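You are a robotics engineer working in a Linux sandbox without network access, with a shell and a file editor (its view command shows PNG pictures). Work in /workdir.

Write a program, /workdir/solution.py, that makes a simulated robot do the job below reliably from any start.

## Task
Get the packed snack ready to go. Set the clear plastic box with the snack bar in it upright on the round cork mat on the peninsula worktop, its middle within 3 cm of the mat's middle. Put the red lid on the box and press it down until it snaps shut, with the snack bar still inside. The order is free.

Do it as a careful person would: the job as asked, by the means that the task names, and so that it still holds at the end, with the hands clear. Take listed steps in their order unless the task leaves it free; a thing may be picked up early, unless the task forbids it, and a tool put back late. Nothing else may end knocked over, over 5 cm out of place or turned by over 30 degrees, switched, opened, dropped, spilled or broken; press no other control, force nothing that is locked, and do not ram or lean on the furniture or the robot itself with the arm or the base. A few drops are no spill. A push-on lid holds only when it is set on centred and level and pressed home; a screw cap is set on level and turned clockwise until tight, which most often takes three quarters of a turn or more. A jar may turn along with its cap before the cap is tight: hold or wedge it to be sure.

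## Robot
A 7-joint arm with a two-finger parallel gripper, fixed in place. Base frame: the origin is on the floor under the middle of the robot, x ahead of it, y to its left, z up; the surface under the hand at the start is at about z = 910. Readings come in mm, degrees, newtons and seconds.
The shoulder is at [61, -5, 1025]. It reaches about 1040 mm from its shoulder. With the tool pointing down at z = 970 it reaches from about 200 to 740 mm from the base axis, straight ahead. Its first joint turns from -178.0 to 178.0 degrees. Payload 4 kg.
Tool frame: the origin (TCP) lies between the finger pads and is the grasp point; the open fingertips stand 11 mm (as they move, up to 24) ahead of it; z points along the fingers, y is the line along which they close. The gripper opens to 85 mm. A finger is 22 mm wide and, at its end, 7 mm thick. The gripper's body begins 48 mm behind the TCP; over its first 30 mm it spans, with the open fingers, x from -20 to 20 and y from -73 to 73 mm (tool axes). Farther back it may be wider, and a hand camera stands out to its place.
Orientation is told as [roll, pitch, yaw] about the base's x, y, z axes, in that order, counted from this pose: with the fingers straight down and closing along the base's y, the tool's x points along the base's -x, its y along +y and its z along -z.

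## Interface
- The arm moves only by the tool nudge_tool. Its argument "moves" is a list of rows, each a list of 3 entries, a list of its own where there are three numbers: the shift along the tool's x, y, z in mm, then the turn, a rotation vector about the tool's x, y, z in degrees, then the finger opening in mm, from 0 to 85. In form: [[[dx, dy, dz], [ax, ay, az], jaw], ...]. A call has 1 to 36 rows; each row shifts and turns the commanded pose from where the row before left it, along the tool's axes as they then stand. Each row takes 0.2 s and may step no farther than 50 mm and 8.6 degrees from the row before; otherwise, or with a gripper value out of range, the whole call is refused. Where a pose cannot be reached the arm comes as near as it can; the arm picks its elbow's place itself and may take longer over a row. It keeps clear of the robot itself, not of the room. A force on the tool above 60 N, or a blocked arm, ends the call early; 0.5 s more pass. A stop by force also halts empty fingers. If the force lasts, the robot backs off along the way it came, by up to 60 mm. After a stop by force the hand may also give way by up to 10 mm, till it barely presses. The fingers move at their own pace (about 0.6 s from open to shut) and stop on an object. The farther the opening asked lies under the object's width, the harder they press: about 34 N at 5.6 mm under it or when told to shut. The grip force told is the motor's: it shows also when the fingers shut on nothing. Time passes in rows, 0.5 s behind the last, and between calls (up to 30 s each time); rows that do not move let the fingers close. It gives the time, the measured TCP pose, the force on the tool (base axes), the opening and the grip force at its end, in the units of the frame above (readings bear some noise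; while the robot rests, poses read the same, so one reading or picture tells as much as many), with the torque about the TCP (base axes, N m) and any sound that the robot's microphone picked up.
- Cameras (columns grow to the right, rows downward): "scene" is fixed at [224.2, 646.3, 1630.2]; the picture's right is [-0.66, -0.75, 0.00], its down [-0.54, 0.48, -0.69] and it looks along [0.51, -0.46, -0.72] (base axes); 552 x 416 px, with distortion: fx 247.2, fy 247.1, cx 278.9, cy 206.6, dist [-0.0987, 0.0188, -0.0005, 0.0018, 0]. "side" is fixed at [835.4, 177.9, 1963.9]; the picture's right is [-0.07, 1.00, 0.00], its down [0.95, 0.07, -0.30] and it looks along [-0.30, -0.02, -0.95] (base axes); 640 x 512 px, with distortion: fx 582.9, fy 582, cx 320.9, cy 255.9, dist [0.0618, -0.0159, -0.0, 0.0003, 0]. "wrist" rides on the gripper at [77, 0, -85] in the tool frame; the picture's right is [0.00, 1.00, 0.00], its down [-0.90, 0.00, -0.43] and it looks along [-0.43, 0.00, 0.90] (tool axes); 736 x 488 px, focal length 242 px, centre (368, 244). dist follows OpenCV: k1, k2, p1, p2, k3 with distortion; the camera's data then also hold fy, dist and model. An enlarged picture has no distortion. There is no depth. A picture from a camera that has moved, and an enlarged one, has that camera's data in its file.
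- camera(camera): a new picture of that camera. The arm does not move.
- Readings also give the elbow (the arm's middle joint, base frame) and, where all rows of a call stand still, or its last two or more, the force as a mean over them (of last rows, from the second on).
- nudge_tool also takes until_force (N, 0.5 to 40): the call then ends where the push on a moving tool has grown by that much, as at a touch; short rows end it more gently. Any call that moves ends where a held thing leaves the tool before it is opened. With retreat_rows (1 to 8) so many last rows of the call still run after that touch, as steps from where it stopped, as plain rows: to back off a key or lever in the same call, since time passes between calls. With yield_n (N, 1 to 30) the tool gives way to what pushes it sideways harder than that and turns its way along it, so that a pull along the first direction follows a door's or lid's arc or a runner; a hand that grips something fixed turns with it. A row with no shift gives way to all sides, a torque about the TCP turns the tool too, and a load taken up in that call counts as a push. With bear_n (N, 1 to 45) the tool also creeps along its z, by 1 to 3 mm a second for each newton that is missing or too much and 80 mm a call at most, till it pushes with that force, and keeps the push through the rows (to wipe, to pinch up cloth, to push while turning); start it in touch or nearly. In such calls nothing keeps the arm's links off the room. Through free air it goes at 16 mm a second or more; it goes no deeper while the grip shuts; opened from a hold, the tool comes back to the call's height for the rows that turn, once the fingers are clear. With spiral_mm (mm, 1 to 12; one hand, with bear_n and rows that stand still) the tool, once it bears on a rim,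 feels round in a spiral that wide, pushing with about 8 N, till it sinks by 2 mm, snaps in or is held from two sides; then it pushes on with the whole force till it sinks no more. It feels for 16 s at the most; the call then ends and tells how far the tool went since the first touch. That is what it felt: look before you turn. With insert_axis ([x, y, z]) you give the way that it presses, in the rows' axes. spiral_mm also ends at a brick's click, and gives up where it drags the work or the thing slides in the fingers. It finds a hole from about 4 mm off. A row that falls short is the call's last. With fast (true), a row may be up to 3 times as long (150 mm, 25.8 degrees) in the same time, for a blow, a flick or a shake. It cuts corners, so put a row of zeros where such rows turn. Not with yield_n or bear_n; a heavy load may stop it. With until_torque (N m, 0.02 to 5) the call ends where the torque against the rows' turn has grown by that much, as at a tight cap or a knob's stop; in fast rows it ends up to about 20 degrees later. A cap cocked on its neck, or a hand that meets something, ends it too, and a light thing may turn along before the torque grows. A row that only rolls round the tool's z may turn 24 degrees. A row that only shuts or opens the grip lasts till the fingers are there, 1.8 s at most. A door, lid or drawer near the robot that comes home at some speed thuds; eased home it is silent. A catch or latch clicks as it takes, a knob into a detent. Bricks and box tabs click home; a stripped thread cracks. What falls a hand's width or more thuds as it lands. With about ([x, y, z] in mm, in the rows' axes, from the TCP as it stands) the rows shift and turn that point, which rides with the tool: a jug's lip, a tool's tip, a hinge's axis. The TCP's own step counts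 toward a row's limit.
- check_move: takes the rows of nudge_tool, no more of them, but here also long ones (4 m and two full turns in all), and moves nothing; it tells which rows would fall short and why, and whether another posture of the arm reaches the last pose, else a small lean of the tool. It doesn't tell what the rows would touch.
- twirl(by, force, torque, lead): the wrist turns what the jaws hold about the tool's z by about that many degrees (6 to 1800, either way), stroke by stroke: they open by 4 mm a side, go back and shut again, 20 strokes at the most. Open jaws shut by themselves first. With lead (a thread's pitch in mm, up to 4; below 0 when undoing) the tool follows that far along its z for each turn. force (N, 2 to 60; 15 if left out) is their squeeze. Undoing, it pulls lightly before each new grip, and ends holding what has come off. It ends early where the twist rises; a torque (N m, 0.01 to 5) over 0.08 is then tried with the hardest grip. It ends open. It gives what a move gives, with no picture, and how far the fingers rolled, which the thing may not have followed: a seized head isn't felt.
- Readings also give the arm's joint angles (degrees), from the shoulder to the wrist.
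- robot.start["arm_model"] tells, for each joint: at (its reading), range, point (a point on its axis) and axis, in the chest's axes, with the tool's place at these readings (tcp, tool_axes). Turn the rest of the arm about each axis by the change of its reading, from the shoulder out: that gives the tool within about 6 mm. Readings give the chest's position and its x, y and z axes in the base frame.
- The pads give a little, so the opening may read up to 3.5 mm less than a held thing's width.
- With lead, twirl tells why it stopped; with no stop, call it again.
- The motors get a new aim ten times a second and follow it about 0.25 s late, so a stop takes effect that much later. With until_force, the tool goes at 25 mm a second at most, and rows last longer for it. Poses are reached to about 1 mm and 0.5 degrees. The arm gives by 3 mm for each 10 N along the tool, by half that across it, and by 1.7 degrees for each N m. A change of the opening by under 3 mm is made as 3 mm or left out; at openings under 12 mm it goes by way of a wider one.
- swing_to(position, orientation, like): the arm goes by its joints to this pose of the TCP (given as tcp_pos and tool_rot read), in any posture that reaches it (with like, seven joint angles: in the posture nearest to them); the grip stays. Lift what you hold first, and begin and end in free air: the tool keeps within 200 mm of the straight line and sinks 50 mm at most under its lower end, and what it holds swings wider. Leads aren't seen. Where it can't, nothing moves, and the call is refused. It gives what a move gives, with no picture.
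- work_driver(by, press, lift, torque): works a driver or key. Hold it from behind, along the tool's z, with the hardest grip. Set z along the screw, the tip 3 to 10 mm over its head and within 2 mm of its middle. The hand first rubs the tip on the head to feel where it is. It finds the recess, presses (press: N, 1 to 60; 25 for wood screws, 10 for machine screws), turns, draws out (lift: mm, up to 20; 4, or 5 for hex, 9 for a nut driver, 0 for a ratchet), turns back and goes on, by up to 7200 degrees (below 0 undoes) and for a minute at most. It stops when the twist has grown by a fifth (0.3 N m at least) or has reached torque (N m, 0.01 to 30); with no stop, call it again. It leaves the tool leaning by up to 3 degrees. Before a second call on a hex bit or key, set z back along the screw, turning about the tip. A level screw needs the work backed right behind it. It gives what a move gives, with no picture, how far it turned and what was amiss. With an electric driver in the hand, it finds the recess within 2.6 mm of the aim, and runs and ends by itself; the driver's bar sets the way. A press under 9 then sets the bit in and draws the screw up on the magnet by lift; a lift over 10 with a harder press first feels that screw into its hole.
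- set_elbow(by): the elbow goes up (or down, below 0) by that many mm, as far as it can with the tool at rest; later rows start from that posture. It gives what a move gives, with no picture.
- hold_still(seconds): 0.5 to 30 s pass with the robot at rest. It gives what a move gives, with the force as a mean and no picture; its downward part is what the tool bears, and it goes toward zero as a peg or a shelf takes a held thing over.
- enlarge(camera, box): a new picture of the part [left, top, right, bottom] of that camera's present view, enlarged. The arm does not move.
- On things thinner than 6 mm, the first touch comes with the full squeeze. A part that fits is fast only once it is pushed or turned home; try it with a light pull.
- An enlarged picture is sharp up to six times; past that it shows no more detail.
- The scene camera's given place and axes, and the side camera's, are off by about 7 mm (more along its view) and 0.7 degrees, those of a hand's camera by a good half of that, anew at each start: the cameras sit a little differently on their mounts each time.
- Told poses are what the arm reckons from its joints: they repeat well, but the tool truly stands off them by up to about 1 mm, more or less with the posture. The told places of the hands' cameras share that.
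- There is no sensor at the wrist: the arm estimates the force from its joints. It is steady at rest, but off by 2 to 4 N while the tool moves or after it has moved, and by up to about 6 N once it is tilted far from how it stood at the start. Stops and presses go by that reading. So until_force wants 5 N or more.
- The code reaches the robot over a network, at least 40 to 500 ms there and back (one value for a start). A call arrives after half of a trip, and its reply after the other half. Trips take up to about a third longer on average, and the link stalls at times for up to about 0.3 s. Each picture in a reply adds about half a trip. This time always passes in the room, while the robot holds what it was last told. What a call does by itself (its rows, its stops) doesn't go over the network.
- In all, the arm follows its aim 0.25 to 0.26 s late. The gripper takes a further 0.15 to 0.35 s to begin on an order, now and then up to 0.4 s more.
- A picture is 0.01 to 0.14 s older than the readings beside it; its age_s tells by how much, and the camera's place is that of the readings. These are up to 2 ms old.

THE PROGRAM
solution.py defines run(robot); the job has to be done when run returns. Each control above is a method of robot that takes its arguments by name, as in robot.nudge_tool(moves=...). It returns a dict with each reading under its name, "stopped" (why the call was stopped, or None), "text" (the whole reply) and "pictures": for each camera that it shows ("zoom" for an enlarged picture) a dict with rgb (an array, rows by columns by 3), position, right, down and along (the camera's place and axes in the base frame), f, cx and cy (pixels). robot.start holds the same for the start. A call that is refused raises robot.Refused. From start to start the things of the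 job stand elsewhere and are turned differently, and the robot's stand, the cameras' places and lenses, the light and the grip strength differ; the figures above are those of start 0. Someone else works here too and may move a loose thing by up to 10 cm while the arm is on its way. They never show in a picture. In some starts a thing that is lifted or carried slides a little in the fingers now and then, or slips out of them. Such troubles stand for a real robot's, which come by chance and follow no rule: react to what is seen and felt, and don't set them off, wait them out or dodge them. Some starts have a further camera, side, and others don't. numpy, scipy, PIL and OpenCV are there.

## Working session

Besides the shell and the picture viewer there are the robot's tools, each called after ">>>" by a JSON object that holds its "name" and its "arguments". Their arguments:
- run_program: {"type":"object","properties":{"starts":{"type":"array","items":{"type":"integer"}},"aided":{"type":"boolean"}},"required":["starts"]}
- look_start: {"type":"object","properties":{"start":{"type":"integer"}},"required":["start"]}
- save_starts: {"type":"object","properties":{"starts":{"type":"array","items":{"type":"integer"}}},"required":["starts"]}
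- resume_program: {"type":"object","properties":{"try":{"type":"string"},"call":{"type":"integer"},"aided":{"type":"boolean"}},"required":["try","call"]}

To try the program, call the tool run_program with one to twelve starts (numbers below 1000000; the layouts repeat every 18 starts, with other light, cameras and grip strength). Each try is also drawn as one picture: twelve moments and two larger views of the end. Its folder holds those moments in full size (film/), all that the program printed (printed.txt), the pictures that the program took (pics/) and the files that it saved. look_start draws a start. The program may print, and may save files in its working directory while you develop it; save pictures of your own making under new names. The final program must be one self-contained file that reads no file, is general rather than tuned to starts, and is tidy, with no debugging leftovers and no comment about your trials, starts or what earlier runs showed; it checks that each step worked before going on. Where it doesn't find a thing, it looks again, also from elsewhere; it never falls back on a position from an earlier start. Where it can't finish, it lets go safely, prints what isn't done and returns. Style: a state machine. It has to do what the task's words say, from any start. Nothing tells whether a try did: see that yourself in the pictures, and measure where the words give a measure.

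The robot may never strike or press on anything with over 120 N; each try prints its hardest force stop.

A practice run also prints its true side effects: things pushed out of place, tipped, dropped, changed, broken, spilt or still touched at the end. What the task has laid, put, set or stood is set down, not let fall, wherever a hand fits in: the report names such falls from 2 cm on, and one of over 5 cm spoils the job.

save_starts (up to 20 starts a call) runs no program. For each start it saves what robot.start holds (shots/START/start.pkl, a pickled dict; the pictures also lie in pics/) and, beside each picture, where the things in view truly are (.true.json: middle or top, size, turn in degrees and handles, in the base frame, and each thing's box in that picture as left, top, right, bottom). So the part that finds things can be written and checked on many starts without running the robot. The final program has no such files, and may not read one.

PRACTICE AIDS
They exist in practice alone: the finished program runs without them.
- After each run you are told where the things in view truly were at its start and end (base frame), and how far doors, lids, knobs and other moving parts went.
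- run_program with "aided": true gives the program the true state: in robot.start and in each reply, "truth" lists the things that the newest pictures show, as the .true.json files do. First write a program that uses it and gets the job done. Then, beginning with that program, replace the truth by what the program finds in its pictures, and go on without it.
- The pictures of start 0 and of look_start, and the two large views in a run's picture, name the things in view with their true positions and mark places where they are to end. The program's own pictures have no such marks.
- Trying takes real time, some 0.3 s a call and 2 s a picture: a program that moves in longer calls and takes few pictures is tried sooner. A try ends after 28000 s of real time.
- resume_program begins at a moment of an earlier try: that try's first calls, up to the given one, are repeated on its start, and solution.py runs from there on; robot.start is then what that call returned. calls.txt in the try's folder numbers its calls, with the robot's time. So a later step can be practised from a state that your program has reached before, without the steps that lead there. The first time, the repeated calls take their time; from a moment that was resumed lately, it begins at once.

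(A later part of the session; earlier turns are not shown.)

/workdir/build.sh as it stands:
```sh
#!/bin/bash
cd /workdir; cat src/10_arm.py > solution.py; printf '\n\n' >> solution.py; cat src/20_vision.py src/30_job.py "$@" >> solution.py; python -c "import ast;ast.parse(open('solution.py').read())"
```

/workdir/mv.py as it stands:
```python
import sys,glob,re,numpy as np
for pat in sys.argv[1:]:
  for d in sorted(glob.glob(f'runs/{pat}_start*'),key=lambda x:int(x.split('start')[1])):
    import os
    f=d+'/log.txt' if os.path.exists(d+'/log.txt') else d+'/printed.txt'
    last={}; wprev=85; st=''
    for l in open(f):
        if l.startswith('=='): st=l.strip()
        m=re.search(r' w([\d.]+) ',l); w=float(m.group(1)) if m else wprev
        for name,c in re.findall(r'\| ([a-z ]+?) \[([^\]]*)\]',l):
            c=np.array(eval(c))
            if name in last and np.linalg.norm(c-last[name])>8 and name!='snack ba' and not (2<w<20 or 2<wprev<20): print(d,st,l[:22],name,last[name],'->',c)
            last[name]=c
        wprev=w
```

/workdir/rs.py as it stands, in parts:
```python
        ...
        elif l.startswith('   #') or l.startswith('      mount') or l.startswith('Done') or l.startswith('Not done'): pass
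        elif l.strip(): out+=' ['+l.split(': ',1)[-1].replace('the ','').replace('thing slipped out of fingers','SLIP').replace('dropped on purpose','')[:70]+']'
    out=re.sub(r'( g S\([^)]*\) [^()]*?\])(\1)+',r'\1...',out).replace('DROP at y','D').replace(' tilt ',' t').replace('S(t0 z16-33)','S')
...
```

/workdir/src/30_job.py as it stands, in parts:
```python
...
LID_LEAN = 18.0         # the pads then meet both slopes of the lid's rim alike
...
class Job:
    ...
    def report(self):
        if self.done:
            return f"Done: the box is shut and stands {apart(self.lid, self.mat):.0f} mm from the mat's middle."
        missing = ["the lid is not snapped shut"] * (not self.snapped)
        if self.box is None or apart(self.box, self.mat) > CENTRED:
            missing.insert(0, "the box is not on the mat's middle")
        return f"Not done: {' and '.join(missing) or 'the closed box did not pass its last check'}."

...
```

```bash
cd /workdir && python rs.py 020 | cut -c1-900
```

```text
020_start3  S f B b m L [Traceback (most recent call last):] [ File "solution.py", line 1117, in run] [_job.run()] [     ~~~~~~~~^^] [ File "solution.py", line 688, in run] [  state = state()] [ File "solution.py", line 1104, in g] [  _SEQ.append(name); print('==', name); return f(self, *a, **k)] [                         ~^^^^^^^^^^^^^^^] [ File "solution.py", line 944, in pick_lid] [  lid, grip = self.choose_lid_grip(self.ground(self.lid), 44)] [        ~~~~~~~~~~~~~~~~~~~~^^^^^^^^^^^^^^^^^^^^^^^^^^^] [ File "solution.py", line 801, in choose_lid_grip] [  leans = (LID_LEAN, 22, 26, 12, 6) + (60,) * (lid.tilt > 30)] [                    ~~~~~~^~~~~~~~~~~~~~~~~] [can't multiply sequence by non-int of type 'numpy.bool'] [lid is not snapped shut.]
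020_start4  S f B b m L [Traceback (most recent call last):] [ File "solution.py", line 1117, in run] [_job.run()] [     ~~~~~~~~^^] [ File "solution.py", line 688, in run] [  state = state()] [ File "solution.py", line 1104, in g] [  _SEQ.append(name); print('==', name); return f(self, *a, **k)] [                         ~^^^^^^^^^^^^^^^] [ File "solution.py", line 944, in pick_lid] [  lid, grip = self.choose_lid_grip(self.ground(self.lid), 44)] [        ~~~~~~~~~~~~~~~~~~~~^^^^^^^^^^^^^^^^^^^^^^^^^^^] [ File "solution.py", line 801, in choose_lid_grip] [  leans = (LID_LEAN, 22, 26, 12, 6) + (60,) * (lid.tilt > 30)] [                    ~~~~~~^~~~~~~~~~~~~~~~~] [can't multiply sequence by non-int of type 'numpy.bool'] [lid is not snapped shut.]
020_start14  S f B b m L [Traceback (most recent call last):] [ File "solution.py", line 1117, in run] [_job.run()] [     ~~~~~~~~^^] [ File "solution.py", line 688, in run] [  state = state()] [ File "solution.py", line 1104, in g] [  _SEQ.append(name); print('==', name); return f(self, *a, **k)] [                         ~^^^^^^^^^^^^^^^] [ File "solution.py", line 944, in pick_lid] [  lid, grip = self.choose_lid_grip(self.ground(self.lid), 44)] [        ~~~~~~~~~~~~~~~~~~~~^^^^^^^^^^^^^^^^^^^^^^^^^^^] [ File "solution.py", line 801, in choose_lid_grip] [  leans = (LID_LEAN, 22, 26, 12, 6) + (60,) * (lid.tilt > 30)] [                    ~~~~~~^~~~~~~~~~~~~~~~~] [can't multiply sequence by non-int of type 'numpy.bool'] [lid is not snapped shut.]
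020_start17  S f B b m L [Traceback (most recent call last):] [ File "solution.py", line 1117, in run] [_job.run()] [     ~~~~~~~~^^] [ File "solution.py", line 688, in run] [  state = state()] [ File "solution.py", line 1104, in g] [  _SEQ.append(name); print('==', name); return f(self, *a, **k)] [                         ~^^^^^^^^^^^^^^^] [ File "solution.py", line 944, in pick_lid] [  lid, grip = self.choose_lid_grip(self.ground(self.lid), 44)] [        ~~~~~~~~~~~~~~~~~~~~^^^^^^^^^^^^^^^^^^^^^^^^^^^] [ File "solution.py", line 801, in choose_lid_grip] [  leans = (LID_LEAN, 22, 26, 12, 6) + (60,) * (lid.tilt > 30)] [                    ~~~~~~^~~~~~~~~~~~~~~~~] [can't multiply sequence by non-int of type 'numpy.bool'] [lid is not snapped shut.]
020_start19  S f B b <box 0.37> ~11° <box 0.49> m L [Traceback (most recent call last):] [ File "solution.py", line 1117, in run] [_job.run()] [     ~~~~~~~~^^] [ File "solution.py", line 688, in run] [  state = state()] [ File "solution.py", line 1104, in g] [  _SEQ.append(name); print('==', name); return f(self, *a, **k)] [                         ~^^^^^^^^^^^^^^^] [ File "solution.py", line 944, in pick_lid] [  lid, grip = self.choose_lid_grip(self.ground(self.lid), 44)] [        ~~~~~~~~~~~~~~~~~~~~^^^^^^^^^^^^^^^^^^^^^^^^^^^] [ File "solution.py", line 801, in choose_lid_grip] [  leans = (LID_LEAN, 22, 26, 12, 6) + (60,) * (lid.tilt > 30)] [                    ~~~~~~^~~~~~~~~~~~~~~~~] [can't multiply sequence by non-int of type 'numpy.bool'] [lid is not snapped shut.]
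020_start22  S f B b m L [Traceback (most recent call last):] [ File "solution.py", line 1117, in run] [_job.run()] [     ~~~~~~~~^^] [ File "solution.py", line 688, in run] [  state = state()] [ File "solution.py", line 1104, in g] [  _SEQ.append(name); print('==', name); return f(self, *a, **k)] [                         ~^^^^^^^^^^^^^^^] [ File "solution.py", line 944, in pick_lid] [  lid, grip = self.choose_lid_grip(self.ground(self.lid), 44)] [        ~~~~~~~~~~~~~~~~~~~~^^^^^^^^^^^^^^^^^^^^^^^^^^^] [ File "solution.py", line 801, in choose_lid_grip] [  leans = (LID_LEAN, 22, 26, 12, 6) + (60,) * (lid.tilt > 30)] [                    ~~~~~~^~~~~~~~~~~~~~~~~] [can't multiply sequence by non-int of type 'numpy.bool'] [lid is not snapped shut.]
```

```bash
cd /workdir && python - <<'E'
s=open('src/30_job.py').read()
s=s.replace("leans = (LID_LEAN, 22, 26, 12, 6) + (60,) * (lid.tilt > 30)","leans = (LID_LEAN, 22, 26, 12, 6) if lid.tilt < 30 else (LID_LEAN, 26, 60)")
s=s.replace('''        missing = ["the lid is not snapped shut"] * (not self.snapped)
''','''        missing = [] if self.snapped else ["the lid is not snapped shut"]
''')
open('src/30_job.py','w').write(s)
s=open('rs.py').read()
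s=s.replace("elif l.strip(): out+=","elif l.startswith('  ') or l.startswith('Traceback'): pass\n        elif l.strip(): out+=")
open('rs.py','w').write(s)
E
wc -l src/*; grep -c '    def ' src/30_job.py; grep '    def ' src/30_job.py | sort | uniq -d; ./build.sh hook.py x3.py; python -m pyflakes solution.py 2>&1 | head
```

```text
  249 src/10_arm.py
  342 src/20_vision.py
  472 src/30_job.py
 1063 total
40
python3.13: No module named pyflakes
```

>>> {"name": "run_program", "arguments": {"starts": [3,4,14,17], "aided": true}}

```text
start 3: the program ran to its end; ended at 336 s after 194 calls; force stops 0; side effects: none; picture: runs/021_start3/film.png
truly, at the start (base frame, mm): food box middle [560.0, 465.0, 940.0], turned 90.0 degrees; round place mat middle [618.0, 133.0, 913.0], turned -174.0 degrees; lid middle [560.0, -155.0, 928.0], turned 90.0 degrees
truly, at the end (base frame, mm): food box middle [622.0, 133.0, 946.0], turned 104.0 degrees; round place mat middle [618.0, 133.0, 913.0], turned -174.0 degrees; lid middle [622.0, 133.0, 975.0], turned 104.0 degrees; snack bar middle [621.0, 132.0, 930.0], turned 103.0 degrees
done

start 4: the program ran to its end; ended at 624 s after 279 calls; force stops 0; side effects: none; picture: runs/021_start4/film.png
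truly, at the start (base frame, mm): food box middle [748.0, 310.0, 940.0], turned 90.0 degrees; round place mat middle [689.0, -42.0, 913.0], turned -20.0 degrees
truly, at the end (base frame, mm): food box middle [691.0, -43.0, 946.0], turned 86.0 degrees; round place mat middle [689.0, -42.0, 913.0], turned -20.0 degrees; lid middle [559.0, -41.0, 924.0], turned 89.0 degrees; snack bar middle [693.0, -43.0, 930.0], turned 86.0 degrees
NOT DONE

start 14: the program ran to its end; ended at 366 s after 200 calls; force stops 0; side effects: none; picture: runs/021_start14/film.png
truly, at the start (base frame, mm): food box middle [510.0, 495.0, 940.0], turned 90.0 degrees; round place mat middle [459.0, 160.0, 913.0], turned -92.0 degrees; lid middle [510.0, -125.0, 928.0], turned 90.0 degrees; snack bar middle [510.0, 495.0, 924.0], turned 90.0 degrees
truly, at the end (base frame, mm): food box middle [468.0, 162.0, 946.0], turned 114.0 degrees; round place mat middle [459.0, 160.0, 913.0], turned -92.0 degrees; lid middle [468.0, 162.0, 975.0], turned 114.0 degrees; snack bar middle [467.0, 160.0, 930.0], turned 113.0 degrees
done

start 17: the program ran to its end; ended at 349 s after 198 calls; force stops 0; side effects: none; picture: runs/021_start17/film.png
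truly, at the start (base frame, mm): food box middle [504.0, 310.0, 940.0], turned 90.0 degrees; round place mat middle [629.0, -1.0, 913.0], turned -7.0 degrees; snack bar middle [504.0, 310.0, 924.0], turned 90.0 degrees; apple middle [744.0, 350.0, 943.0], turned 90.0 degrees
truly, at the end (base frame, mm): food box middle [642.0, 1.0, 946.0], turned 91.0 degrees; round place mat middle [629.0, -1.0, 913.0], turned -7.0 degrees; lid middle [642.0, 1.0, 975.0], turned 91.0 degrees; snack bar middle [640.0, 1.0, 930.0], turned 91.0 degrees
done
```

```bash
cd /workdir && python rs.py 021 | cut -c1-900
```

```text
021_start3  S f B b m L l [D -19 x 0 t6] [moving 5] g S m L l [D -12 x 2 t6] [moving 2] g S(t52 z6-93) i OFF aside g S(t2 z10-33) m L l [D -17 x -3 t6] g S(t48 z6-89) i OFF aside g S(t2 z10-33) m L l [D -40 x 1 t0] [moving 2] g S(t49 z6-91) i OFF aside g S(t2 z10-33) m L l s i P c [OK 3 mm]
021_start4  S f B b m L l [D -42 x -0 t0] g S(t175 z6-30) m L [finger is not in lid's recess] g S(t180 z6-23) m L [finger is not in lid's recess]... g [lid is not snapped shut.]
021_start14  S f B b m L l [D -55 x -1 t0] g S(t43 z6-85) i OFF aside g S(t2 z10-33) m L l [D -55 x 1 t-6] [moving 3] g S(t50 z6-92) i OFF aside g S(t2 z10-33) m L l [D -46 x -2 t0] [moving 4] g S i m L l [D -12 x 3 t0] g S(t45 z6-87) i OFF aside g S(t2 z10-33) m L l s i P c [OK 7 mm]
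021_start17  S f B b m L l [D -29 x -2 t0] [moving 5] g S m L l [D -46 x -4 t0] g S(t51 z6-92) i OFF aside g S(t2 z10-33) m L l [D -44 x -4 t0] g S(t90 z6-104) i OFF aside g S i m L l [D -14 x 2 t6] g S(t44 z6-86) i OFF aside g S(t2 z10-33) m L l s i P c [OK 11 mm]
```

```bash
cd /workdir && cp -r src src_v2 && ./build.sh hook.py
```

```text
(no output)
```

>>> {"name": "run_program", "arguments": {"starts": [18,20,23,24,25,26,27,28,29,30,31,32], "aided": true}}

```text
start 18: the program ran to its end; ended at 130 s after 76 calls; force stops 0; side effects: none; picture: runs/022_start18/film.png
truly, at the start (base frame, mm): food box middle [560.0, 473.0, 940.0], turned 90.0 degrees; round place mat middle [594.0, 120.0, 913.0], turned 141.0 degrees; lid middle [560.0, -147.0, 928.0], turned 90.0 degrees
truly, at the end (base frame, mm): food box middle [600.0, 119.0, 946.0], turned 103.0 degrees; round place mat middle [594.0, 120.0, 913.0], turned 141.0 degrees; lid middle [600.0, 119.0, 975.0], turned 103.0 degrees; snack bar middle [608.0, 120.0, 930.0], turned 101.0 degrees
done

start 20: the program ran to its end; ended at 185 s after 102 calls; force stops 0; side effects: none; picture: runs/022_start20/film.png
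truly, at the start (base frame, mm): food box middle [544.0, 310.0, 940.0], turned 90.0 degrees; round place mat middle [577.0, 0.0, 913.0], turned 168.0 degrees; snack bar middle [544.0, 310.0, 924.0], turned 90.0 degrees
truly, at the end (base frame, mm): food box middle [583.0, -3.0, 946.0], turned 90.0 degrees; round place mat middle [577.0, 0.0, 913.0], turned 168.0 degrees; lid middle [583.0, -3.0, 975.0], turned 90.0 degrees; snack bar middle [582.0, -4.0, 930.0], turned 90.0 degrees
done

start 23: the program ran to its end; ended at 95 s after 57 calls; force stops 0; side effects: none; picture: runs/022_start23/film.png
truly, at the start (base frame, mm): food box middle [560.0, 318.0, 940.0], turned 90.0 degrees; round place mat middle [750.0, -82.0, 913.0], turned 100.0 degrees; snack bar middle [560.0, 318.0, 924.0], turned 90.0 degrees
truly, at the end (base frame, mm): food box middle [743.0, -85.0, 946.0], turned 83.0 degrees; round place mat middle [750.0, -82.0, 913.0], turned 100.0 degrees; lid middle [743.0, -85.0, 975.0], turned 83.0 degrees; snack bar middle [743.0, -85.0, 930.0], turned 83.0 degrees
done

start 24: the program ran to its end; ended at 87 s after 55 calls; force stops 0; side effects: none; picture: runs/022_start24/film.png
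truly, at the start (base frame, mm): food box middle [536.0, 360.0, 940.0], turned 90.0 degrees; round place mat middle [463.0, 13.0, 913.0], turned 94.0 degrees; snack bar middle [536.0, 360.0, 924.0], turned 90.0 degrees
truly, at the end (base frame, mm): food box middle [465.0, 13.0, 946.0], turned 108.0 degrees; round place mat middle [463.0, 13.0, 913.0], turned 94.0 degrees; lid middle [465.0, 13.0, 975.0], turned 108.0 degrees; snack bar middle [465.0, 12.0, 930.0], turned 107.0 degrees
done

start 25: the program ran to its end; ended at 87 s after 56 calls; force stops 0; side effects: none; picture: runs/022_start25/film.png
truly, at the start (base frame, mm): food box middle [460.0, 369.0, 940.0], turned 90.0 degrees; round place mat middle [610.0, 30.0, 913.0], turned -168.0 degrees; snack bar middle [460.0, 369.0, 924.0], turned 90.0 degrees
truly, at the end (base frame, mm): food box middle [611.0, 21.0, 946.0], turned 93.0 degrees; round place mat middle [610.0, 30.0, 913.0], turned -168.0 degrees; lid middle [611.0, 21.0, 975.0], turned 93.0 degrees; snack bar middle [611.0, 21.0, 930.0], turned 93.0 degrees
done

start 26: the program ran to its end; ended at 111 s after 56 calls; force stops 0; side effects: none; picture: runs/022_start26/film.png
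truly, at the start (base frame, mm): food box middle [577.0, 260.0, 940.0], turned 90.0 degrees; round place mat middle [661.0, -80.0, 913.0], turned -119.0 degrees; snack bar middle [577.0, 260.0, 924.0], turned 90.0 degrees
truly, at the end (base frame, mm): food box middle [661.0, -77.0, 946.0], turned 83.0 degrees; round place mat middle [661.0, -80.0, 913.0], turned -119.0 degrees; lid middle [661.0, -77.0, 975.0], turned 83.0 degrees; snack bar middle [661.0, -77.0, 930.0], turned 83.0 degrees
done

start 27: the program ran to its end; ended at 91 s after 57 calls; force stops 0; side effects: none; picture: runs/022_start27/film.png
truly, at the start (base frame, mm): food box middle [510.0, 505.0, 940.0], turned 90.0 degrees; round place mat middle [599.0, 154.0, 913.0], turned -81.0 degrees; snack bar middle [510.0, 505.0, 924.0], turned 90.0 degrees
truly, at the end (base frame, mm): food box middle [593.0, 151.0, 946.0], turned 105.0 degrees; round place mat middle [599.0, 154.0, 913.0], turned -81.0 degrees; lid middle [593.0, 151.0, 975.0], turned 105.0 degrees; snack bar middle [593.0, 150.0, 930.0], turned 106.0 degrees
done

start 28: the program ran to its end; ended at 87 s after 55 calls; force stops 0; side effects: none; picture: runs/022_start28/film.png
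truly, at the start (base frame, mm): food box middle [460.0, 499.0, 940.0], turned 90.0 degrees; round place mat middle [504.0, 142.0, 913.0], turned 112.0 degrees; snack bar middle [460.0, 499.0, 924.0], turned 90.0 degrees
truly, at the end (base frame, mm): food box middle [509.0, 142.0, 946.0], turned 108.0 degrees; round place mat middle [504.0, 142.0, 913.0], turned 112.0 degrees; lid middle [509.0, 142.0, 975.0], turned 108.0 degrees; snack bar middle [516.0, 144.0, 930.0], turned 108.0 degrees
done

start 29: the program ran to its end; ended at 96 s after 55 calls; force stops 0; side effects: none; picture: runs/022_start29/film.png
truly, at the start (base frame, mm): food box middle [460.0, 351.0, 940.0], turned 90.0 degrees; round place mat middle [626.0, -54.0, 913.0], turned 87.0 degrees; lid middle [460.0, -269.0, 928.0], turned 90.0 degrees
truly, at the end (base frame, mm): food box middle [629.0, -53.0, 946.0], turned 85.0 degrees; round place mat middle [626.0, -54.0, 913.0], turned 87.0 degrees; lid middle [629.0, -53.0, 975.0], turned 85.0 degrees; snack bar middle [628.0, -53.0, 930.0], turned 86.0 degrees
done

start 30: the program ran to its end; ended at 99 s after 55 calls; force stops 0; side effects: none; picture: runs/022_start30/film.png
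truly, at the start (base frame, mm): food box middle [460.0, 492.0, 940.0], turned 90.0 degrees; round place mat middle [530.0, 138.0, 913.0], turned -114.0 degrees; lid middle [460.0, -128.0, 928.0], turned 90.0 degrees
truly, at the end (base frame, mm): food box middle [535.0, 145.0, 946.0], turned 108.0 degrees; round place mat middle [530.0, 138.0, 913.0], turned -114.0 degrees; lid middle [535.0, 145.0, 975.0], turned 108.0 degrees; snack bar middle [536.0, 144.0, 930.0], turned 107.0 degrees
done

start 31: the program ran to its end; ended at 98 s after 55 calls; force stops 0; side effects: none; picture: runs/022_start31/film.png
truly, at the start (base frame, mm): food box middle [527.0, 310.0, 940.0], turned 90.0 degrees; round place mat middle [589.0, -34.0, 913.0], turned -123.0 degrees; lid middle [527.0, -310.0, 928.0], turned 90.0 degrees
truly, at the end (base frame, mm): food box middle [596.0, -31.0, 946.0], turned 86.0 degrees; round place mat middle [589.0, -34.0, 913.0], turned -123.0 degrees; lid middle [596.0, -31.0, 975.0], turned 86.0 degrees; snack bar middle [596.0, -31.0, 930.0], turned 87.0 degrees
done

start 32: the program ran to its end; ended at 93 s after 55 calls; force stops 0; side effects: none; picture: runs/022_start32/film.png
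truly, at the start (base frame, mm): food box middle [510.0, 495.0, 940.0], turned 90.0 degrees; round place mat middle [459.0, 160.0, 913.0], turned -92.0 degrees; lid middle [510.0, -125.0, 928.0], turned 90.0 degrees
truly, at the end (base frame, mm): food box middle [461.0, 168.0, 946.0], turned 128.0 degrees; round place mat middle [459.0, 160.0, 913.0], turned -92.0 degrees; lid middle [461.0, 168.0, 975.0], turned 128.0 degrees; snack bar middle [461.0, 166.0, 930.0], turned 127.0 degrees
done
```

```bash
cd /workdir && python rs.py 022 | cut -c1-600; python mv.py 022; grep -h '^worktop' runs/022*/log.txt | cut -c9-13 | tr '\n' ' '
```

```text
022_start18  S f B b <box 0.37> <box 0.47> ~8° m L l [SLIP] g S(t2 z10-33) m L l s i P c [OK 4 mm]
022_start20  S f B b m L [SLIP] g S(t0 z10-27) m L l s ~6° [lid does not go into its seat] aside g S m L l s i P c [OK 5 mm]
022_start23  S f B b <box 0.49> <box 0.37> <box 0.48> m L l s i P c [OK 7 mm]
022_start24  S f B b m L l s i P c [OK 1 mm]
022_start25  S f B b m L l s i P c [OK 9 mm]
022_start26  S f B b <box 0.29> <box 0.81> ~7° m L l s i P c [OK 3 mm]
022_start27  S f B b m L l s i P c [OK 8 mm]
022_start28  S f B b <box 0.60> m L l s i P c [OK 4 mm]
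022_start29  S f B b m L l ~6° s i P c [OK 1 mm]
022_start30  S f B b m L l s i P c [OK 8 mm]
022_start31  S f B b m L l ~6° s i P c [OK 6 mm]
022_start32  S f B b m L l s i P c [OK 8 mm]
910.8 910.6 910.4 910.9 911.4 910.2 910.3 910.5 910.5 910.9 910.1 910.1 
```

```bash
cd /workdir && cat build.sh && wc -l src/* hook.py && cat src/10_arm.py
```

```text
#!/bin/bash
cd /workdir; cat src/10_arm.py > solution.py; printf '\n\n' >> solution.py; cat src/20_vision.py src/30_job.py "$@" >> solution.py; python -c "import ast;ast.parse(open('solution.py').read())"
  249 src/10_arm.py
  342 src/20_vision.py
  472 src/30_job.py
   56 hook.py
 1119 total
import contextlib
import itertools
from dataclasses import dataclass

import cv2
import numpy as np
from scipy import ndimage
from scipy.spatial.transform import Rotation

UP = np.array([0.0, 0.0, 1.0])
TOOL_DOWN = np.diag([-1.0, 1.0, -1.0])


# ---------------------------------------------------------------- geometry

def turn(axis, degrees):
    axis = np.asarray(axis, float)
    return Rotation.from_rotvec(axis / np.linalg.norm(axis) * np.radians(degrees)).as_matrix()


def rotvec(matrix):
    return Rotation.from_matrix(matrix).as_rotvec(degrees=True)


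def from_rotvec(degrees):
    return Rotation.from_rotvec(degrees, degrees=True).as_matrix()


def unit(v):
    return v / max(np.linalg.norm(v), 1e-9)


def flat(v):
    return np.array([v[0], v[1], 0.0])


def heading(v):
    return np.degrees(np.arctan2(v[1], v[0]))


def angle_between(a, b):
    return np.degrees(np.arccos(np.clip(unit(a) @ unit(b), -1, 1)))


def shortest_turn(a, b):
    """Rotation vector (degrees) that takes direction a to direction b."""
    return unit(np.cross(a, b)) * angle_between(a, b)


@dataclass(frozen=True)
class Pose:
    pos: np.ndarray
    rot: np.ndarray

    def __matmul__(self, other):
        return Pose(self.pos + self.rot @ other.pos, self.rot @ other.rot)

    def inverse(self):
        return Pose(-self.rot.T @ self.pos, self.rot.T)

    def apply(self, points):
        return np.asarray(points, float) @ self.rot.T + self.pos

    def shifted(self, by):
        return Pose(self.pos + by, self.rot)

    def raised(self, height):
        return self.shifted(UP * height)

    def at_height(self, z):
        return self.raised(z - self.pos[2])

    @property
    def tilt(self):
        return angle_between(self.rot[:, 2], UP)

    @property
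    def yaw(self):
        return heading(self.rot[:, 0])


def upright(x, y, z, yaw):
    return Pose(np.array([x, y, z], float), turn(UP, yaw))


def tip_ahead(opening):
    """How far the fingertips stand ahead of the TCP; they swing on 57.5 mm links."""
    return np.sqrt(57.5 ** 2 - (opening / 2 - 5.5) ** 2) - 33.2


# --------------------------------------------------------------------- arm

class Setback(Exception):
    """A step did not work; the job goes on from a new look."""


class Arm:
    """Moves the tool along straight lines and keeps track of the commanded pose."""

    def __init__(self, robot):
        self.robot = robot
        self.reading = robot.start
        self.sounds = []
        self.aim = self.pose
        self.jaw = float(np.clip(self.width, 0, 85))
        model = robot.start["arm_model"]
        joints = np.array(model["point"])
        self.shoulder = joints[1] + robot.start["chest position"]
        self.upper_arm = np.linalg.norm(joints[3] - joints[1])
        self.forearm = np.linalg.norm(joints[5] - joints[3])
        self.hand = np.linalg.norm(model["tcp"] - joints[5])

    def take(self, reading):
        self.reading = reading
        if reading.get("heard"):
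            self.sounds.append(str(reading["heard"]))
        return reading

    @property
    def pose(self):
        rot = Rotation.from_euler("xyz", self.reading["tool_rot"], degrees=True).as_matrix()
        return Pose(np.array(self.reading["tcp_pos"], float), rot @ TOOL_DOWN)

    @property
    def width(self):
        return self.reading["width"]

    @property
    def roll(self):
        return self.lean_and_roll(self.aim)[1]

    @property
    def force(self):
        return np.array(self.reading.get("mean force", self.reading["contact_force"]), float)

    def outward(self, point):
        return unit(flat(point - self.shoulder))

    def lean_and_roll(self, pose):
        """Splits an orientation into its lean from straight down and the last joint's angle."""
        lean = shortest_turn(-UP, pose.rot[:, 2])
        camera_side = from_rotvec(-lean) @ pose.rot[:, 0]
        return lean, (heading(camera_side) - heading(self.outward(pose.pos)) + 180) % 360 - 180

    def pose_for(self, pos, lean, roll):
        yaw = heading(self.outward(pos)) + roll + 180
        return Pose(np.asarray(pos, float), from_rotvec(lean) @ turn(UP, yaw) @ TOOL_DOWN)

    def posture(self, pose):
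        """Approximate joint angles for a pose with the elbow up, and the arm's spare length."""
        wrist = pose.pos - self.hand * pose.rot[:, 2]
        a, b, c = self.upper_arm, self.forearm, np.linalg.norm(wrist - self.shoulder)
        spare = a + b - c
        c = np.clip(c, abs(a - b) + 1, a + b - 0.1)
        elbow = 180 - np.degrees(np.arccos((a * a + b * b - c * c) / (2 * a * b)))
        pitch = angle_between(UP, wrist - self.shoulder) - np.degrees(np.arccos((a * a + c * c - b * b) / (2 * a * c)))
        out = self.outward(wrist)
        forearm = turn(np.cross(UP, out), pitch + elbow) @ UP
        bend = angle_between(forearm, pose.rot[:, 2])
        return [heading(out), pitch, 0.0, elbow, 0.0, bend, self.lean_and_roll(pose)[1]], spare

    def reaches(self, *poses, spare=18):
        for pose in poses:
            joints, left = self.posture(pose)
            if left < spare or joints[3] > 138 or joints[5] > 112 or abs(joints[6]) > 155:
                return False
            if angle_between(pose.rot[:, 2], -UP) > 48:
                return False
        return True

    def within_reach(self, pose):
        """The pose, leaning no more than it takes to bring it in reach."""
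        axis = np.cross(self.outward(pose.pos), UP)
        for lean in sorted(range(-60, 61), key=abs):
            leaning = Pose(pose.pos, turn(axis, lean) @ pose.rot)
            if self.reaches(leaning):
                return leaning
        raise Setback("a place is out of reach")

    def line(self, start, end, step=45.0, carrying=False):
        """Poses along a straight line, the roll going the way that the last joint allows.

        When carrying, the lean turns with the hand, so that what it holds stays level."""
        (lean0, roll0), (lean1, roll1) = self.lean_and_roll(start), self.lean_and_roll(end)
        yaw0, yaw1 = (heading(self.outward(p.pos)) + roll + 180 for p, roll in ((start, roll0), (end, roll1)))
        along = yaw1 - yaw0 if carrying else 0.0
        lean1 = turn(UP, -along) @ lean1
        rows = int(np.ceil(max(np.linalg.norm(end.pos - start.pos) / step,
                               (abs(yaw1 - yaw0) + np.linalg.norm(lean1 - lean0)) / 7.5, 1)))
        return [Pose(start.pos + s * (end.pos - start.pos),
                     from_rotvec(turn(UP, s * along) @ (lean0 + s * (lean1 - lean0)))
                     @ turn(UP, yaw0 + s * (yaw1 - yaw0)) @ TOOL_DOWN)
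                for s in np.arange(1, rows + 1) / rows]

    def path(self, goals, step=45.0, carrying=False):
        poses = [self.aim]
        for goal in goals:
            poses += self.line(poses[-1], goal, step, carrying)
        return poses[1:]

    def follow(self, poses, pressing=False, **options):
        """Runs through the poses, one a row. Returns why the arm stopped early, or None."""
        for first in range(0, len(poses), 36):
            rows = []
            for pose in poses[first:first + 36]:
                step = self.aim.inverse() @ pose
                rows.append([step.pos.tolist(), rotvec(step.rot).tolist(), self.jaw])
                self.aim = pose
            self.take(self.robot.nudge_tool(moves=rows, **options))
            stopped = self.reading["stopped"]
            if stopped:
                self.aim = self.pose
                if "left the tool" in stopped:
                    raise Setback("the thing slipped out of the fingers")
                return stopped
            if any(key.startswith("out of reach") for key in self.reading):
                self.aim = self.pose
                raise Setback("the arm fell short of its aim")
        if not pressing:
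            miss = self.aim.inverse() @ self.pose
            self.aim = self.aim @ Pose(0.25 * miss.pos, from_rotvec(0.25 * rotvec(miss.rot)))
        return None

    def move(self, *goals, step=45.0, jaw=None, carrying=False):
        """Goes through the goals in free air."""
        if jaw is not None:
            self.jaw = float(jaw)
        stopped = self.follow(self.path(goals, step, carrying))
        if stopped:
            raise Setback(stopped)

    def feel(self, *goals, step=4.0, force=6):
        """Goes gently through the goals. Returns whether it met something on the way."""
        return bool(self.follow(self.path(goals, step), until_force=force))

    def grip(self, opening):
        self.jaw = float(opening)
        self.follow([self.aim], pressing=True)

    def swing(self, pose):
        """Goes to a pose in free air in the plain elbow-up posture."""
        orientation = Rotation.from_matrix(pose.rot @ TOOL_DOWN).as_euler("xyz", degrees=True)
        try:
            self.take(self.robot.swing_to(position=pose.pos.tolist(), orientation=orientation.tolist(),
                                          like=[float(q) for q in self.posture(pose)[0]]))
            self.aim = self.pose
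        except self.robot.Refused:
            self.move(pose)
```

```bash
cd /workdir && cat src/20_vision.py
```

```text
# ------------------------------------------------------------------ shapes

def ring(z, half_length, half_width, radius, per_corner=9):
    """Points of a level rounded rectangle."""
    points = []
    for quarter, (sx, sy) in enumerate(((1, 1), (-1, 1), (-1, -1), (1, -1))):
        a = np.radians(90 * quarter + np.linspace(0, 90, per_corner))
        points.append(np.c_[sx * (half_length - radius) + radius * np.cos(a),
                            sy * (half_width - radius) + radius * np.sin(a), np.full(per_corner, float(z))])
    return np.vstack(points)


def block(xs, ys, zs):
    return np.array(list(itertools.product(xs, ys, zs)), float)


@dataclass(frozen=True)
class Shape:
    """A thing as convex parts. Its origin is under its middle, where it stands; x runs along it."""
    name: str
    parts: tuple
    plan: tuple         # half length, half width and corner radius of its outline from above
    level: float        # the height of that outline
    bands: tuple        # (cue, from, to): a colour cue stands out between these depths within the outline
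    wall: float = 0.0   # what the opening reads when the fingers pinch it

    @property
    def cue(self):
        return self.bands[0][0]

    def parts_at(self, pose):
        return [pose.apply(part) for part in self.parts]

    def lowest(self, pose):
        return np.vstack(self.parts_at(pose))[:, 2].min()

    def depth(self, points):
        """How far within the outline from above points of the thing's frame lie; below 0 outside it."""
        length, width, radius = self.plan
        a, b = np.abs(points[..., 0]) - length + radius, np.abs(points[..., 1]) - width + radius
        return radius - np.hypot(np.maximum(a, 0), np.maximum(b, 0)) - np.minimum(np.maximum(a, b), 0)


CONTRAST = {"red": 0.25, "grey": 0.09, "dark": 0.2}     # the least step of a cue that counts as an edge


LID = Shape("lid",
            (np.vstack([ring(10, 84.8, 48.6, 28.8), ring(23.4, 84.6, 48.4, 28.5),
                        ring(25.9, 82.9, 46.7, 26.9), ring(27, 79, 42.9, 23)]),
             block((83.8, 84.9), (-24.4, 24.4), (0, 22.8)), block((-84.9, -83.8), (-24.4, 24.4), (0, 22.8))),
            plan=(85, 49, 28), level=20, bands=(("red", 0, 15), ("red", 15, 49)), wall=12.5)
BOX = Shape("box",
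            (np.vstack([ring(55.5, 80.9, 45.1, 25.6), ring(58.9, 80.9, 45.1, 25.6)]),
             np.vstack([ring(2, 70, 35, 14), ring(56, 76, 40, 20)])),
            plan=(81, 45, 25), level=30, bands=(("grey", 0, 18), ("red", 25, 45)), wall=7)
MAT = Shape("mat",
            (np.vstack([ring(z, r, r, r, 24) for z, r in ((2, 178.5), (4, 179.5), (6, 178.5))]),),
            plan=(180, 180, 180), level=5, bands=(("dark", 0, 9),))


CAMERA_MOUNT = Pose(np.array([77.0, 0.0, -85.0]), turn((0, 1, 0), -25.49) @ turn(UP, 90))


def gripper_parts(opening):
    """Convex parts that cover the fingers and the gripper's body, in the tool frame."""
    inner, tip = opening / 2, tip_ahead(opening)
    parts = [block((-30, 30), (-38, 38), (-75, -60)), block((-20, 20), (-20, 20), (-75, -47))]
    for s in (-1, 1):
        pad = block((-11, 11), (s * inner, s * (inner + 7)), (tip, tip - 38))
        joint = block((-14, 14), (s * (inner + 3), s * (inner + 17)), (tip - 38, tip - 52))
        knuckle = block((-20, 20), (s * 6, s * 22), (-80,))
        elbow = block((-14, 14), (s * (inner + 24), s * (inner + 38)), (tip - 50,))
        parts += [np.vstack([pad, joint[joint[:, 2] > tip - 40]]), np.vstack([joint * (1.4, 1, 1), knuckle]),
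                  np.vstack([joint, elbow]), np.vstack([elbow, block((-14, 14), (s * 45, s * 72), (-85,))])]
    return parts


# ------------------------------------------------------------------ vision

def redness(r, g, b):
    """High for pure red; near zero for wood, cork and pink, and blind to white highlights."""
    return r - np.maximum(g, b) - np.abs(g - b)


class View:
    """A picture with its camera, split into colour cues that shading and highlights hardly change."""

    def __init__(self, picture, base=None, mount=Pose(np.zeros(3), np.eye(3))):
        self.rgb = cv2.GaussianBlur(np.asarray(picture["rgb"], np.float32), (0, 0), 0.7)
        self.base = base or Pose(np.asarray(picture["position"], float),
                                 np.c_[picture["right"], picture["down"], picture["along"]])
        self.mount = mount
        self.focal = np.array([picture["f"], picture.get("fy", picture["f"])])
        self.centre = np.array([picture["cx"], picture["cy"]]) - 0.5
        self.dist = picture.get("dist")
        self.clear = np.ones(self.rgb.shape[:2], np.float32)
        r, g, b = np.moveaxis(self.rgb, 2, 0)
        self.cues = {"red": np.maximum(redness(r, g, b), 0) / (np.ptp(self.rgb, axis=2) + 20),
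                     "grey": np.log((b + 10) / (r + 10)), "dark": -np.log(g + 10)}

    def project(self, points, camera=None):
        camera = camera or self.base @ self.mount
        p = (np.asarray(points, float) - camera.pos) @ camera.rot
        xy = p[..., :2] / np.maximum(p[..., 2:], 1.0)
        if self.dist is not None:
            k1, k2, p1, p2, k3 = self.dist
            x, y = xy[..., 0], xy[..., 1]
            r2 = np.minimum(x * x + y * y, 3.0)
            gain = 1 + r2 * (k1 + r2 * (k2 + r2 * k3))
            xy = np.stack([x * gain + 2 * p1 * x * y + p2 * (r2 + 2 * x * x),
                           y * gain + p1 * (r2 + 2 * y * y) + 2 * p2 * x * y], -1)
        return xy * self.focal + self.centre

    def hide(self, parts, margin):
        """Marks what the given convex parts (base frame) cover as unusable."""
        for part in parts:
            hull = cv2.convexHull(np.clip(self.project(part), -5000, 5000).round().astype(np.int32))
            cv2.fillConvexPoly(self.clear, hull, 0)
            cv2.polylines(self.clear, [hull], True, 0, 2 * margin + 1)

    @staticmethod
    def sample(image, pixels):
        return ndimage.map_coordinates(image, [pixels[..., 1], pixels[..., 0]], order=1, cval=0.0)


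def outline(view, shape, pose, spacing=3.0):
    """Points of the shape (its own frame) that form its outline in the view, with outward normals."""
    flats = [view.project(part) for part in shape.parts_at(pose)]
    hulls = [cv2.convexHull(f.astype(np.float32), returnPoints=False)[:, 0] for f in flats]
    points, normals = [], []
    for i, (part, f, hull) in enumerate(zip(shape.parts, flats, hulls)):
        loop = np.r_[hull, hull[0]]
        edges = np.diff(f[loop], axis=0)
        lengths = np.linalg.norm(edges, axis=1) + 1e-9
        ends = np.cumsum(lengths)
        at = np.arange(spacing / 2, ends[-1], max(spacing, ends[-1] / 400))
        k = np.searchsorted(ends, at)
        share = (1 - (ends[k] - at) / lengths[k])[:, None]
        where = f[loop[k]] + share * edges[k]
        keep = np.ones(len(at), bool)
        for j, (other, other_hull) in enumerate(zip(flats, hulls)):
            if j != i:
                corners = other[other_hull]
                sides = np.roll(corners, -1, axis=0) - corners
                sides /= np.linalg.norm(sides, axis=1)[:, None] + 1e-9
                gaps = where[:, None] - corners
                keep &= (gaps[..., 0] * sides[:, 1] - gaps[..., 1] * sides[:, 0]).max(axis=1) > 0
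        points.append((part[loop[k]] + share * (part[loop[k + 1]] - part[loop[k]]))[keep])
        normals.append((np.c_[edges[k, 1], -edges[k, 0]] / lengths[k, None])[keep])
    return np.vstack(points), np.vstack(normals)


@dataclass(frozen=True)
class Edges:
    points: np.ndarray      # the visible points of an outline, in the shape's frame
    normals: np.ndarray
    pixels: np.ndarray      # where the picture has its edge
    found: np.ndarray
    total: int              # the number of points, hidden ones included


def find_edges(view, shape, pose, reach):
    """Looks up to reach pixels across the expected outline for the step in the shape's cue."""
    points, normals = outline(view, shape, pose)
    pixels = view.project(pose.apply(points))
    offsets = np.arange(-reach - 2, reach + 2.01, 0.5)
    lines = pixels[:, None] + offsets[:, None] * normals[:, None]
    clear = view.sample(view.clear, lines) > 0.99
    cue = view.sample(view.cues[shape.cue], lines)
    steps = np.where(clear[:, :-8] & clear[:, 8:], cue[:, :-8] - cue[:, 8:], 0.0)
    if shape.cue == "grey":
        steps[view.sample(view.cues["red"], lines[:, 8:]) > np.median(view.cues["red"]) + 0.3] = 0
    favoured = np.minimum(steps, 2.5 * CONTRAST[shape.cue]) * (1 - 0.3 * np.abs(offsets[4:-4]) / reach) + 0.1 * steps
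    best = favoured.argmax(axis=1)
    rows = np.arange(len(best))
    found = steps[rows, best] > CONTRAST[shape.cue]
    edges = lines[rows, best + 4]
    for window in (4, 3, 2.5):
        near = np.arange(-window, window + 0.01, 0.5)
        lines = edges[:, None] + near[:, None] * normals[:, None]
        r, g, b = (view.sample(view.rgb[..., c], lines) for c in range(3))
        r_out, b_out = (c[:, -2:].mean(axis=1, keepdims=True) + 10 for c in (r, b))
        level = {"red": redness(r, g, b), "grey": b - r * b_out / r_out, "dark": -g}[shape.cue]
        slope = np.maximum(level[:, :-1] - level[:, 1:], 0) ** 2 + 1e-9
        edges = edges + normals * (slope @ (near[1:] - 0.25) / slope.sum(axis=1))[:, None]
    seen = clear[:, len(offsets) // 2 - 6:len(offsets) // 2 + 7].all(axis=1)
    found &= (view.sample(view.clear, lines) > 0.99).all(axis=1)
    return Edges(points[seen], normals[seen], edges[seen], found[seen], len(points))


@dataclass(frozen=True)
class Sighting:
    pose: Pose
    support: float      # the share of the visible outline that lies on an edge in the pictures
    visible: float      # the share of the outline that is in view

    @property
    def sure(self):
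        return self.support > 0.72 and self.visible > 0.35


# How far x, y, z (mm) and the turns about them (degrees) may stray in a fit.
STANDING = (100, 100, 0, 0, 0, 45)
LEVEL = (100, 100, 10, 0, 0, 45)
LOOSE = (30, 30, 20, 15, 15, 20)
PINCHED = (10, 1.5, 0.4, 20, 15, 15)
MOUNTING = (3, 3, 8, 0.5, 0.5, 0.5)


def adjusted(pose, change, about=(0, 0, 0)):
    """The pose shifted by change[:3] and turned by change[3:] about a point, all in its own frame."""
    rot = from_rotvec(change[3:])
    return pose @ Pose(np.add(change[:3], about) - rot @ about, rot)


def fit(views, shape, pose, spread, reaches=(25, 10, 4, 3), about=(0, 0, 0), calibrate=False):
    """Moves the shape until its outline lies on the edges in all views.

    With calibrate, the views' common camera mount is fitted too, and left in them."""
    scale = np.array(spread + (MOUNTING if calibrate else (0,) * 6), float)
    free = np.flatnonzero(scale)
    mounts = [view.mount for view in views]
    state = np.zeros(12)

    def misses(state):
        placed = adjusted(pose, state[:6], about)
        return np.concatenate([
            ((view.project(placed.apply(points), view.base @ adjusted(mount, state[6:])) - edges) * normals).sum(axis=1)
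            for view, mount, (points, normals, edges) in zip(views, mounts, matches)])

    for reach in reaches:
        edges = [find_edges(view, shape, adjusted(pose, state[:6], about), reach) for view in views]
        matches = [(e.points[e.found], e.normals[e.found], e.pixels[e.found]) for e in edges]
        if sum(e.found.sum() for e in edges) < 15:
            return Sighting(pose, 0.0, 0.0)
        for softness in (reach / 2, reach / 4, reach / 5):
            miss = misses(state)
            slopes = np.stack([(misses(state + 0.01 * np.eye(12)[i]) - miss) / 0.01 for i in free], 1)
            weighted = slopes.T * 0.2 / (1 + (miss / softness) ** 2)
            state[free] -= np.linalg.solve(weighted @ slopes + np.diag(scale[free] ** -2.0),
                                           weighted @ miss + state[free] / scale[free] ** 2)
        for view, mount in zip(views, mounts):
            view.mount = adjusted(mount, state[6:])
    seen = sum(len(e.found) for e in edges)
    return Sighting(adjusted(pose, state[:6], about), float((np.abs(misses(state)) < 1.5).sum() / seen),
                    seen / sum(e.total for e in edges))


def likely_places(view, shape, z, count=4, cell=5.0):
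    """Where, seen from above, a patch of the shape's outline and colours stands out most."""
    x, y = np.meshgrid(np.arange(100, 1100, cell), np.arange(-900, 900, cell), indexing="ij")
    pixels = view.project(np.stack([x, y, np.full_like(x, z + shape.level)], -1))
    clear = (view.sample(view.clear, pixels) > 0.99).astype(np.float32)
    cues = {cue: view.sample(view.cues[cue], pixels) * clear for cue, _, _ in shape.bands}
    length, width, _ = shape.plan
    span = np.arange(-((length + 30) // cell), (length + 30) // cell + 1) * cell
    patch = np.stack(np.meshgrid(span, span, indexing="ij"), -1)

    def mean(image, zone):
        return cv2.filter2D(image, -1, (zone / zone.sum()).astype(np.float32), borderType=cv2.BORDER_CONSTANT)

    yaws = range(0, 180, 10) if length > width else (0,)
    scores = []
    for yaw in yaws:
        depth = shape.depth(patch @ turn(UP, yaw)[:2, :2])
        around = (depth < -4) & (depth > -22)
        marks = []
        for cue, first, last in shape.bands:
            zones = ((depth >= first) & (depth <= last), around)
            shares = [np.maximum(mean(clear, zone), 0.01) for zone in zones]
            inner, outer = (mean(cues[cue], zone) / share for zone, share in zip(zones, shares))
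            marks.append((inner - outer) / CONTRAST[cue] * np.clip(2.5 * np.minimum(*shares) - 0.75, 0, 1))
        scores.append(np.prod(np.maximum(marks, 0), axis=0) ** (1 / len(marks)))
    best, which = np.max(scores, axis=0), np.argmax(scores, axis=0)
    peaks = np.argwhere((best == ndimage.maximum_filter(best, 11)) & (best > 0.4))
    peaks = sorted(map(tuple, peaks), key=lambda p: -best[p])[:count]
    return [upright(x[p], y[p], z, yaws[which[p]]) for p in peaks]


def best_fit(views, shape, guesses, floor):
    """The best fit from several guesses that stays above the floor, or None."""
    best = Sighting(None, 0.6, 0.0)
    for guess in guesses:
        sighting = fit(views, shape, guess, LOOSE, (30, 20, 10, 4, 3))
        if sighting.support > best.support and sighting.visible > 0.5 and shape.lowest(sighting.pose) > floor - 6:
            best = sighting
        if best.support > 0.95:
            break
    return best.pose


def search(view, shape, z):
    """The pose of a shape that stands level, if it shows clearly anywhere in the view."""
    for place in likely_places(view, shape, z):
        sighting = fit([view], shape, place, LEVEL, (14, 6, 3))
        if sighting.sure:
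            return sighting.pose
    return None


def shows_bar(view, box):
    """Whether a good part of the box's floor is covered by the red snack bar."""
    floor = box.apply(block(np.arange(-64, 65, 4), np.arange(-30, 31, 3), (18,)))
    pixels = view.project(floor)
    red = view.sample(view.cues["red"], pixels)[view.sample(view.clear, pixels) > 0.99]
    return red.size > 0 and np.mean(red > np.median(view.cues["red"]) + CONTRAST["red"]) > 0.15


class Eye:
    """The cameras. It learns how the wrist camera sits on its mount."""

    def __init__(self, arm):
        self.arm = arm
        self.mount = CAMERA_MOUNT
        self.calibrated = False
        self.fixed_cameras = [name for name in arm.robot.start["pictures"] if name != "wrist"]

    def look(self, camera="wrist"):
        picture = self.arm.robot.camera(camera=camera)["pictures"][camera]
        if camera != "wrist":
            return View(picture)
        view = View(picture, self.arm.pose, self.mount)
        view.hide([view.base.apply(part) for part in gripper_parts(self.arm.width)], 4 if self.calibrated else 9)
        return view

    def calibrate(self, views, shape, pose):
        """Fits the mount to views of one thing from several sides. Returns the thing's pose."""
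        sighting = fit(views, shape, pose, STANDING, (18, 8, 4, 3), calibrate=True)
        if sighting.support < 0.88:
            raise Setback("the views for calibrating the camera disagree")
        self.mount, self.calibrated = views[0].mount, True
        return sighting.pose

    def viewpoint(self, point, distance, roll):
        """A tool pose from which the wrist camera looks down on a point."""
        axis = np.cross(self.arm.outward(point), UP)
        for lean in sorted(range(-20, 50, 4), key=abs):
            rot = self.arm.pose_for(point, axis * lean, roll).rot
            pose = Pose(point - rot @ (60, 0, distance), rot)
            if self.arm.reaches(pose):
                return pose
        raise Setback("there is no place in reach to look from")
```

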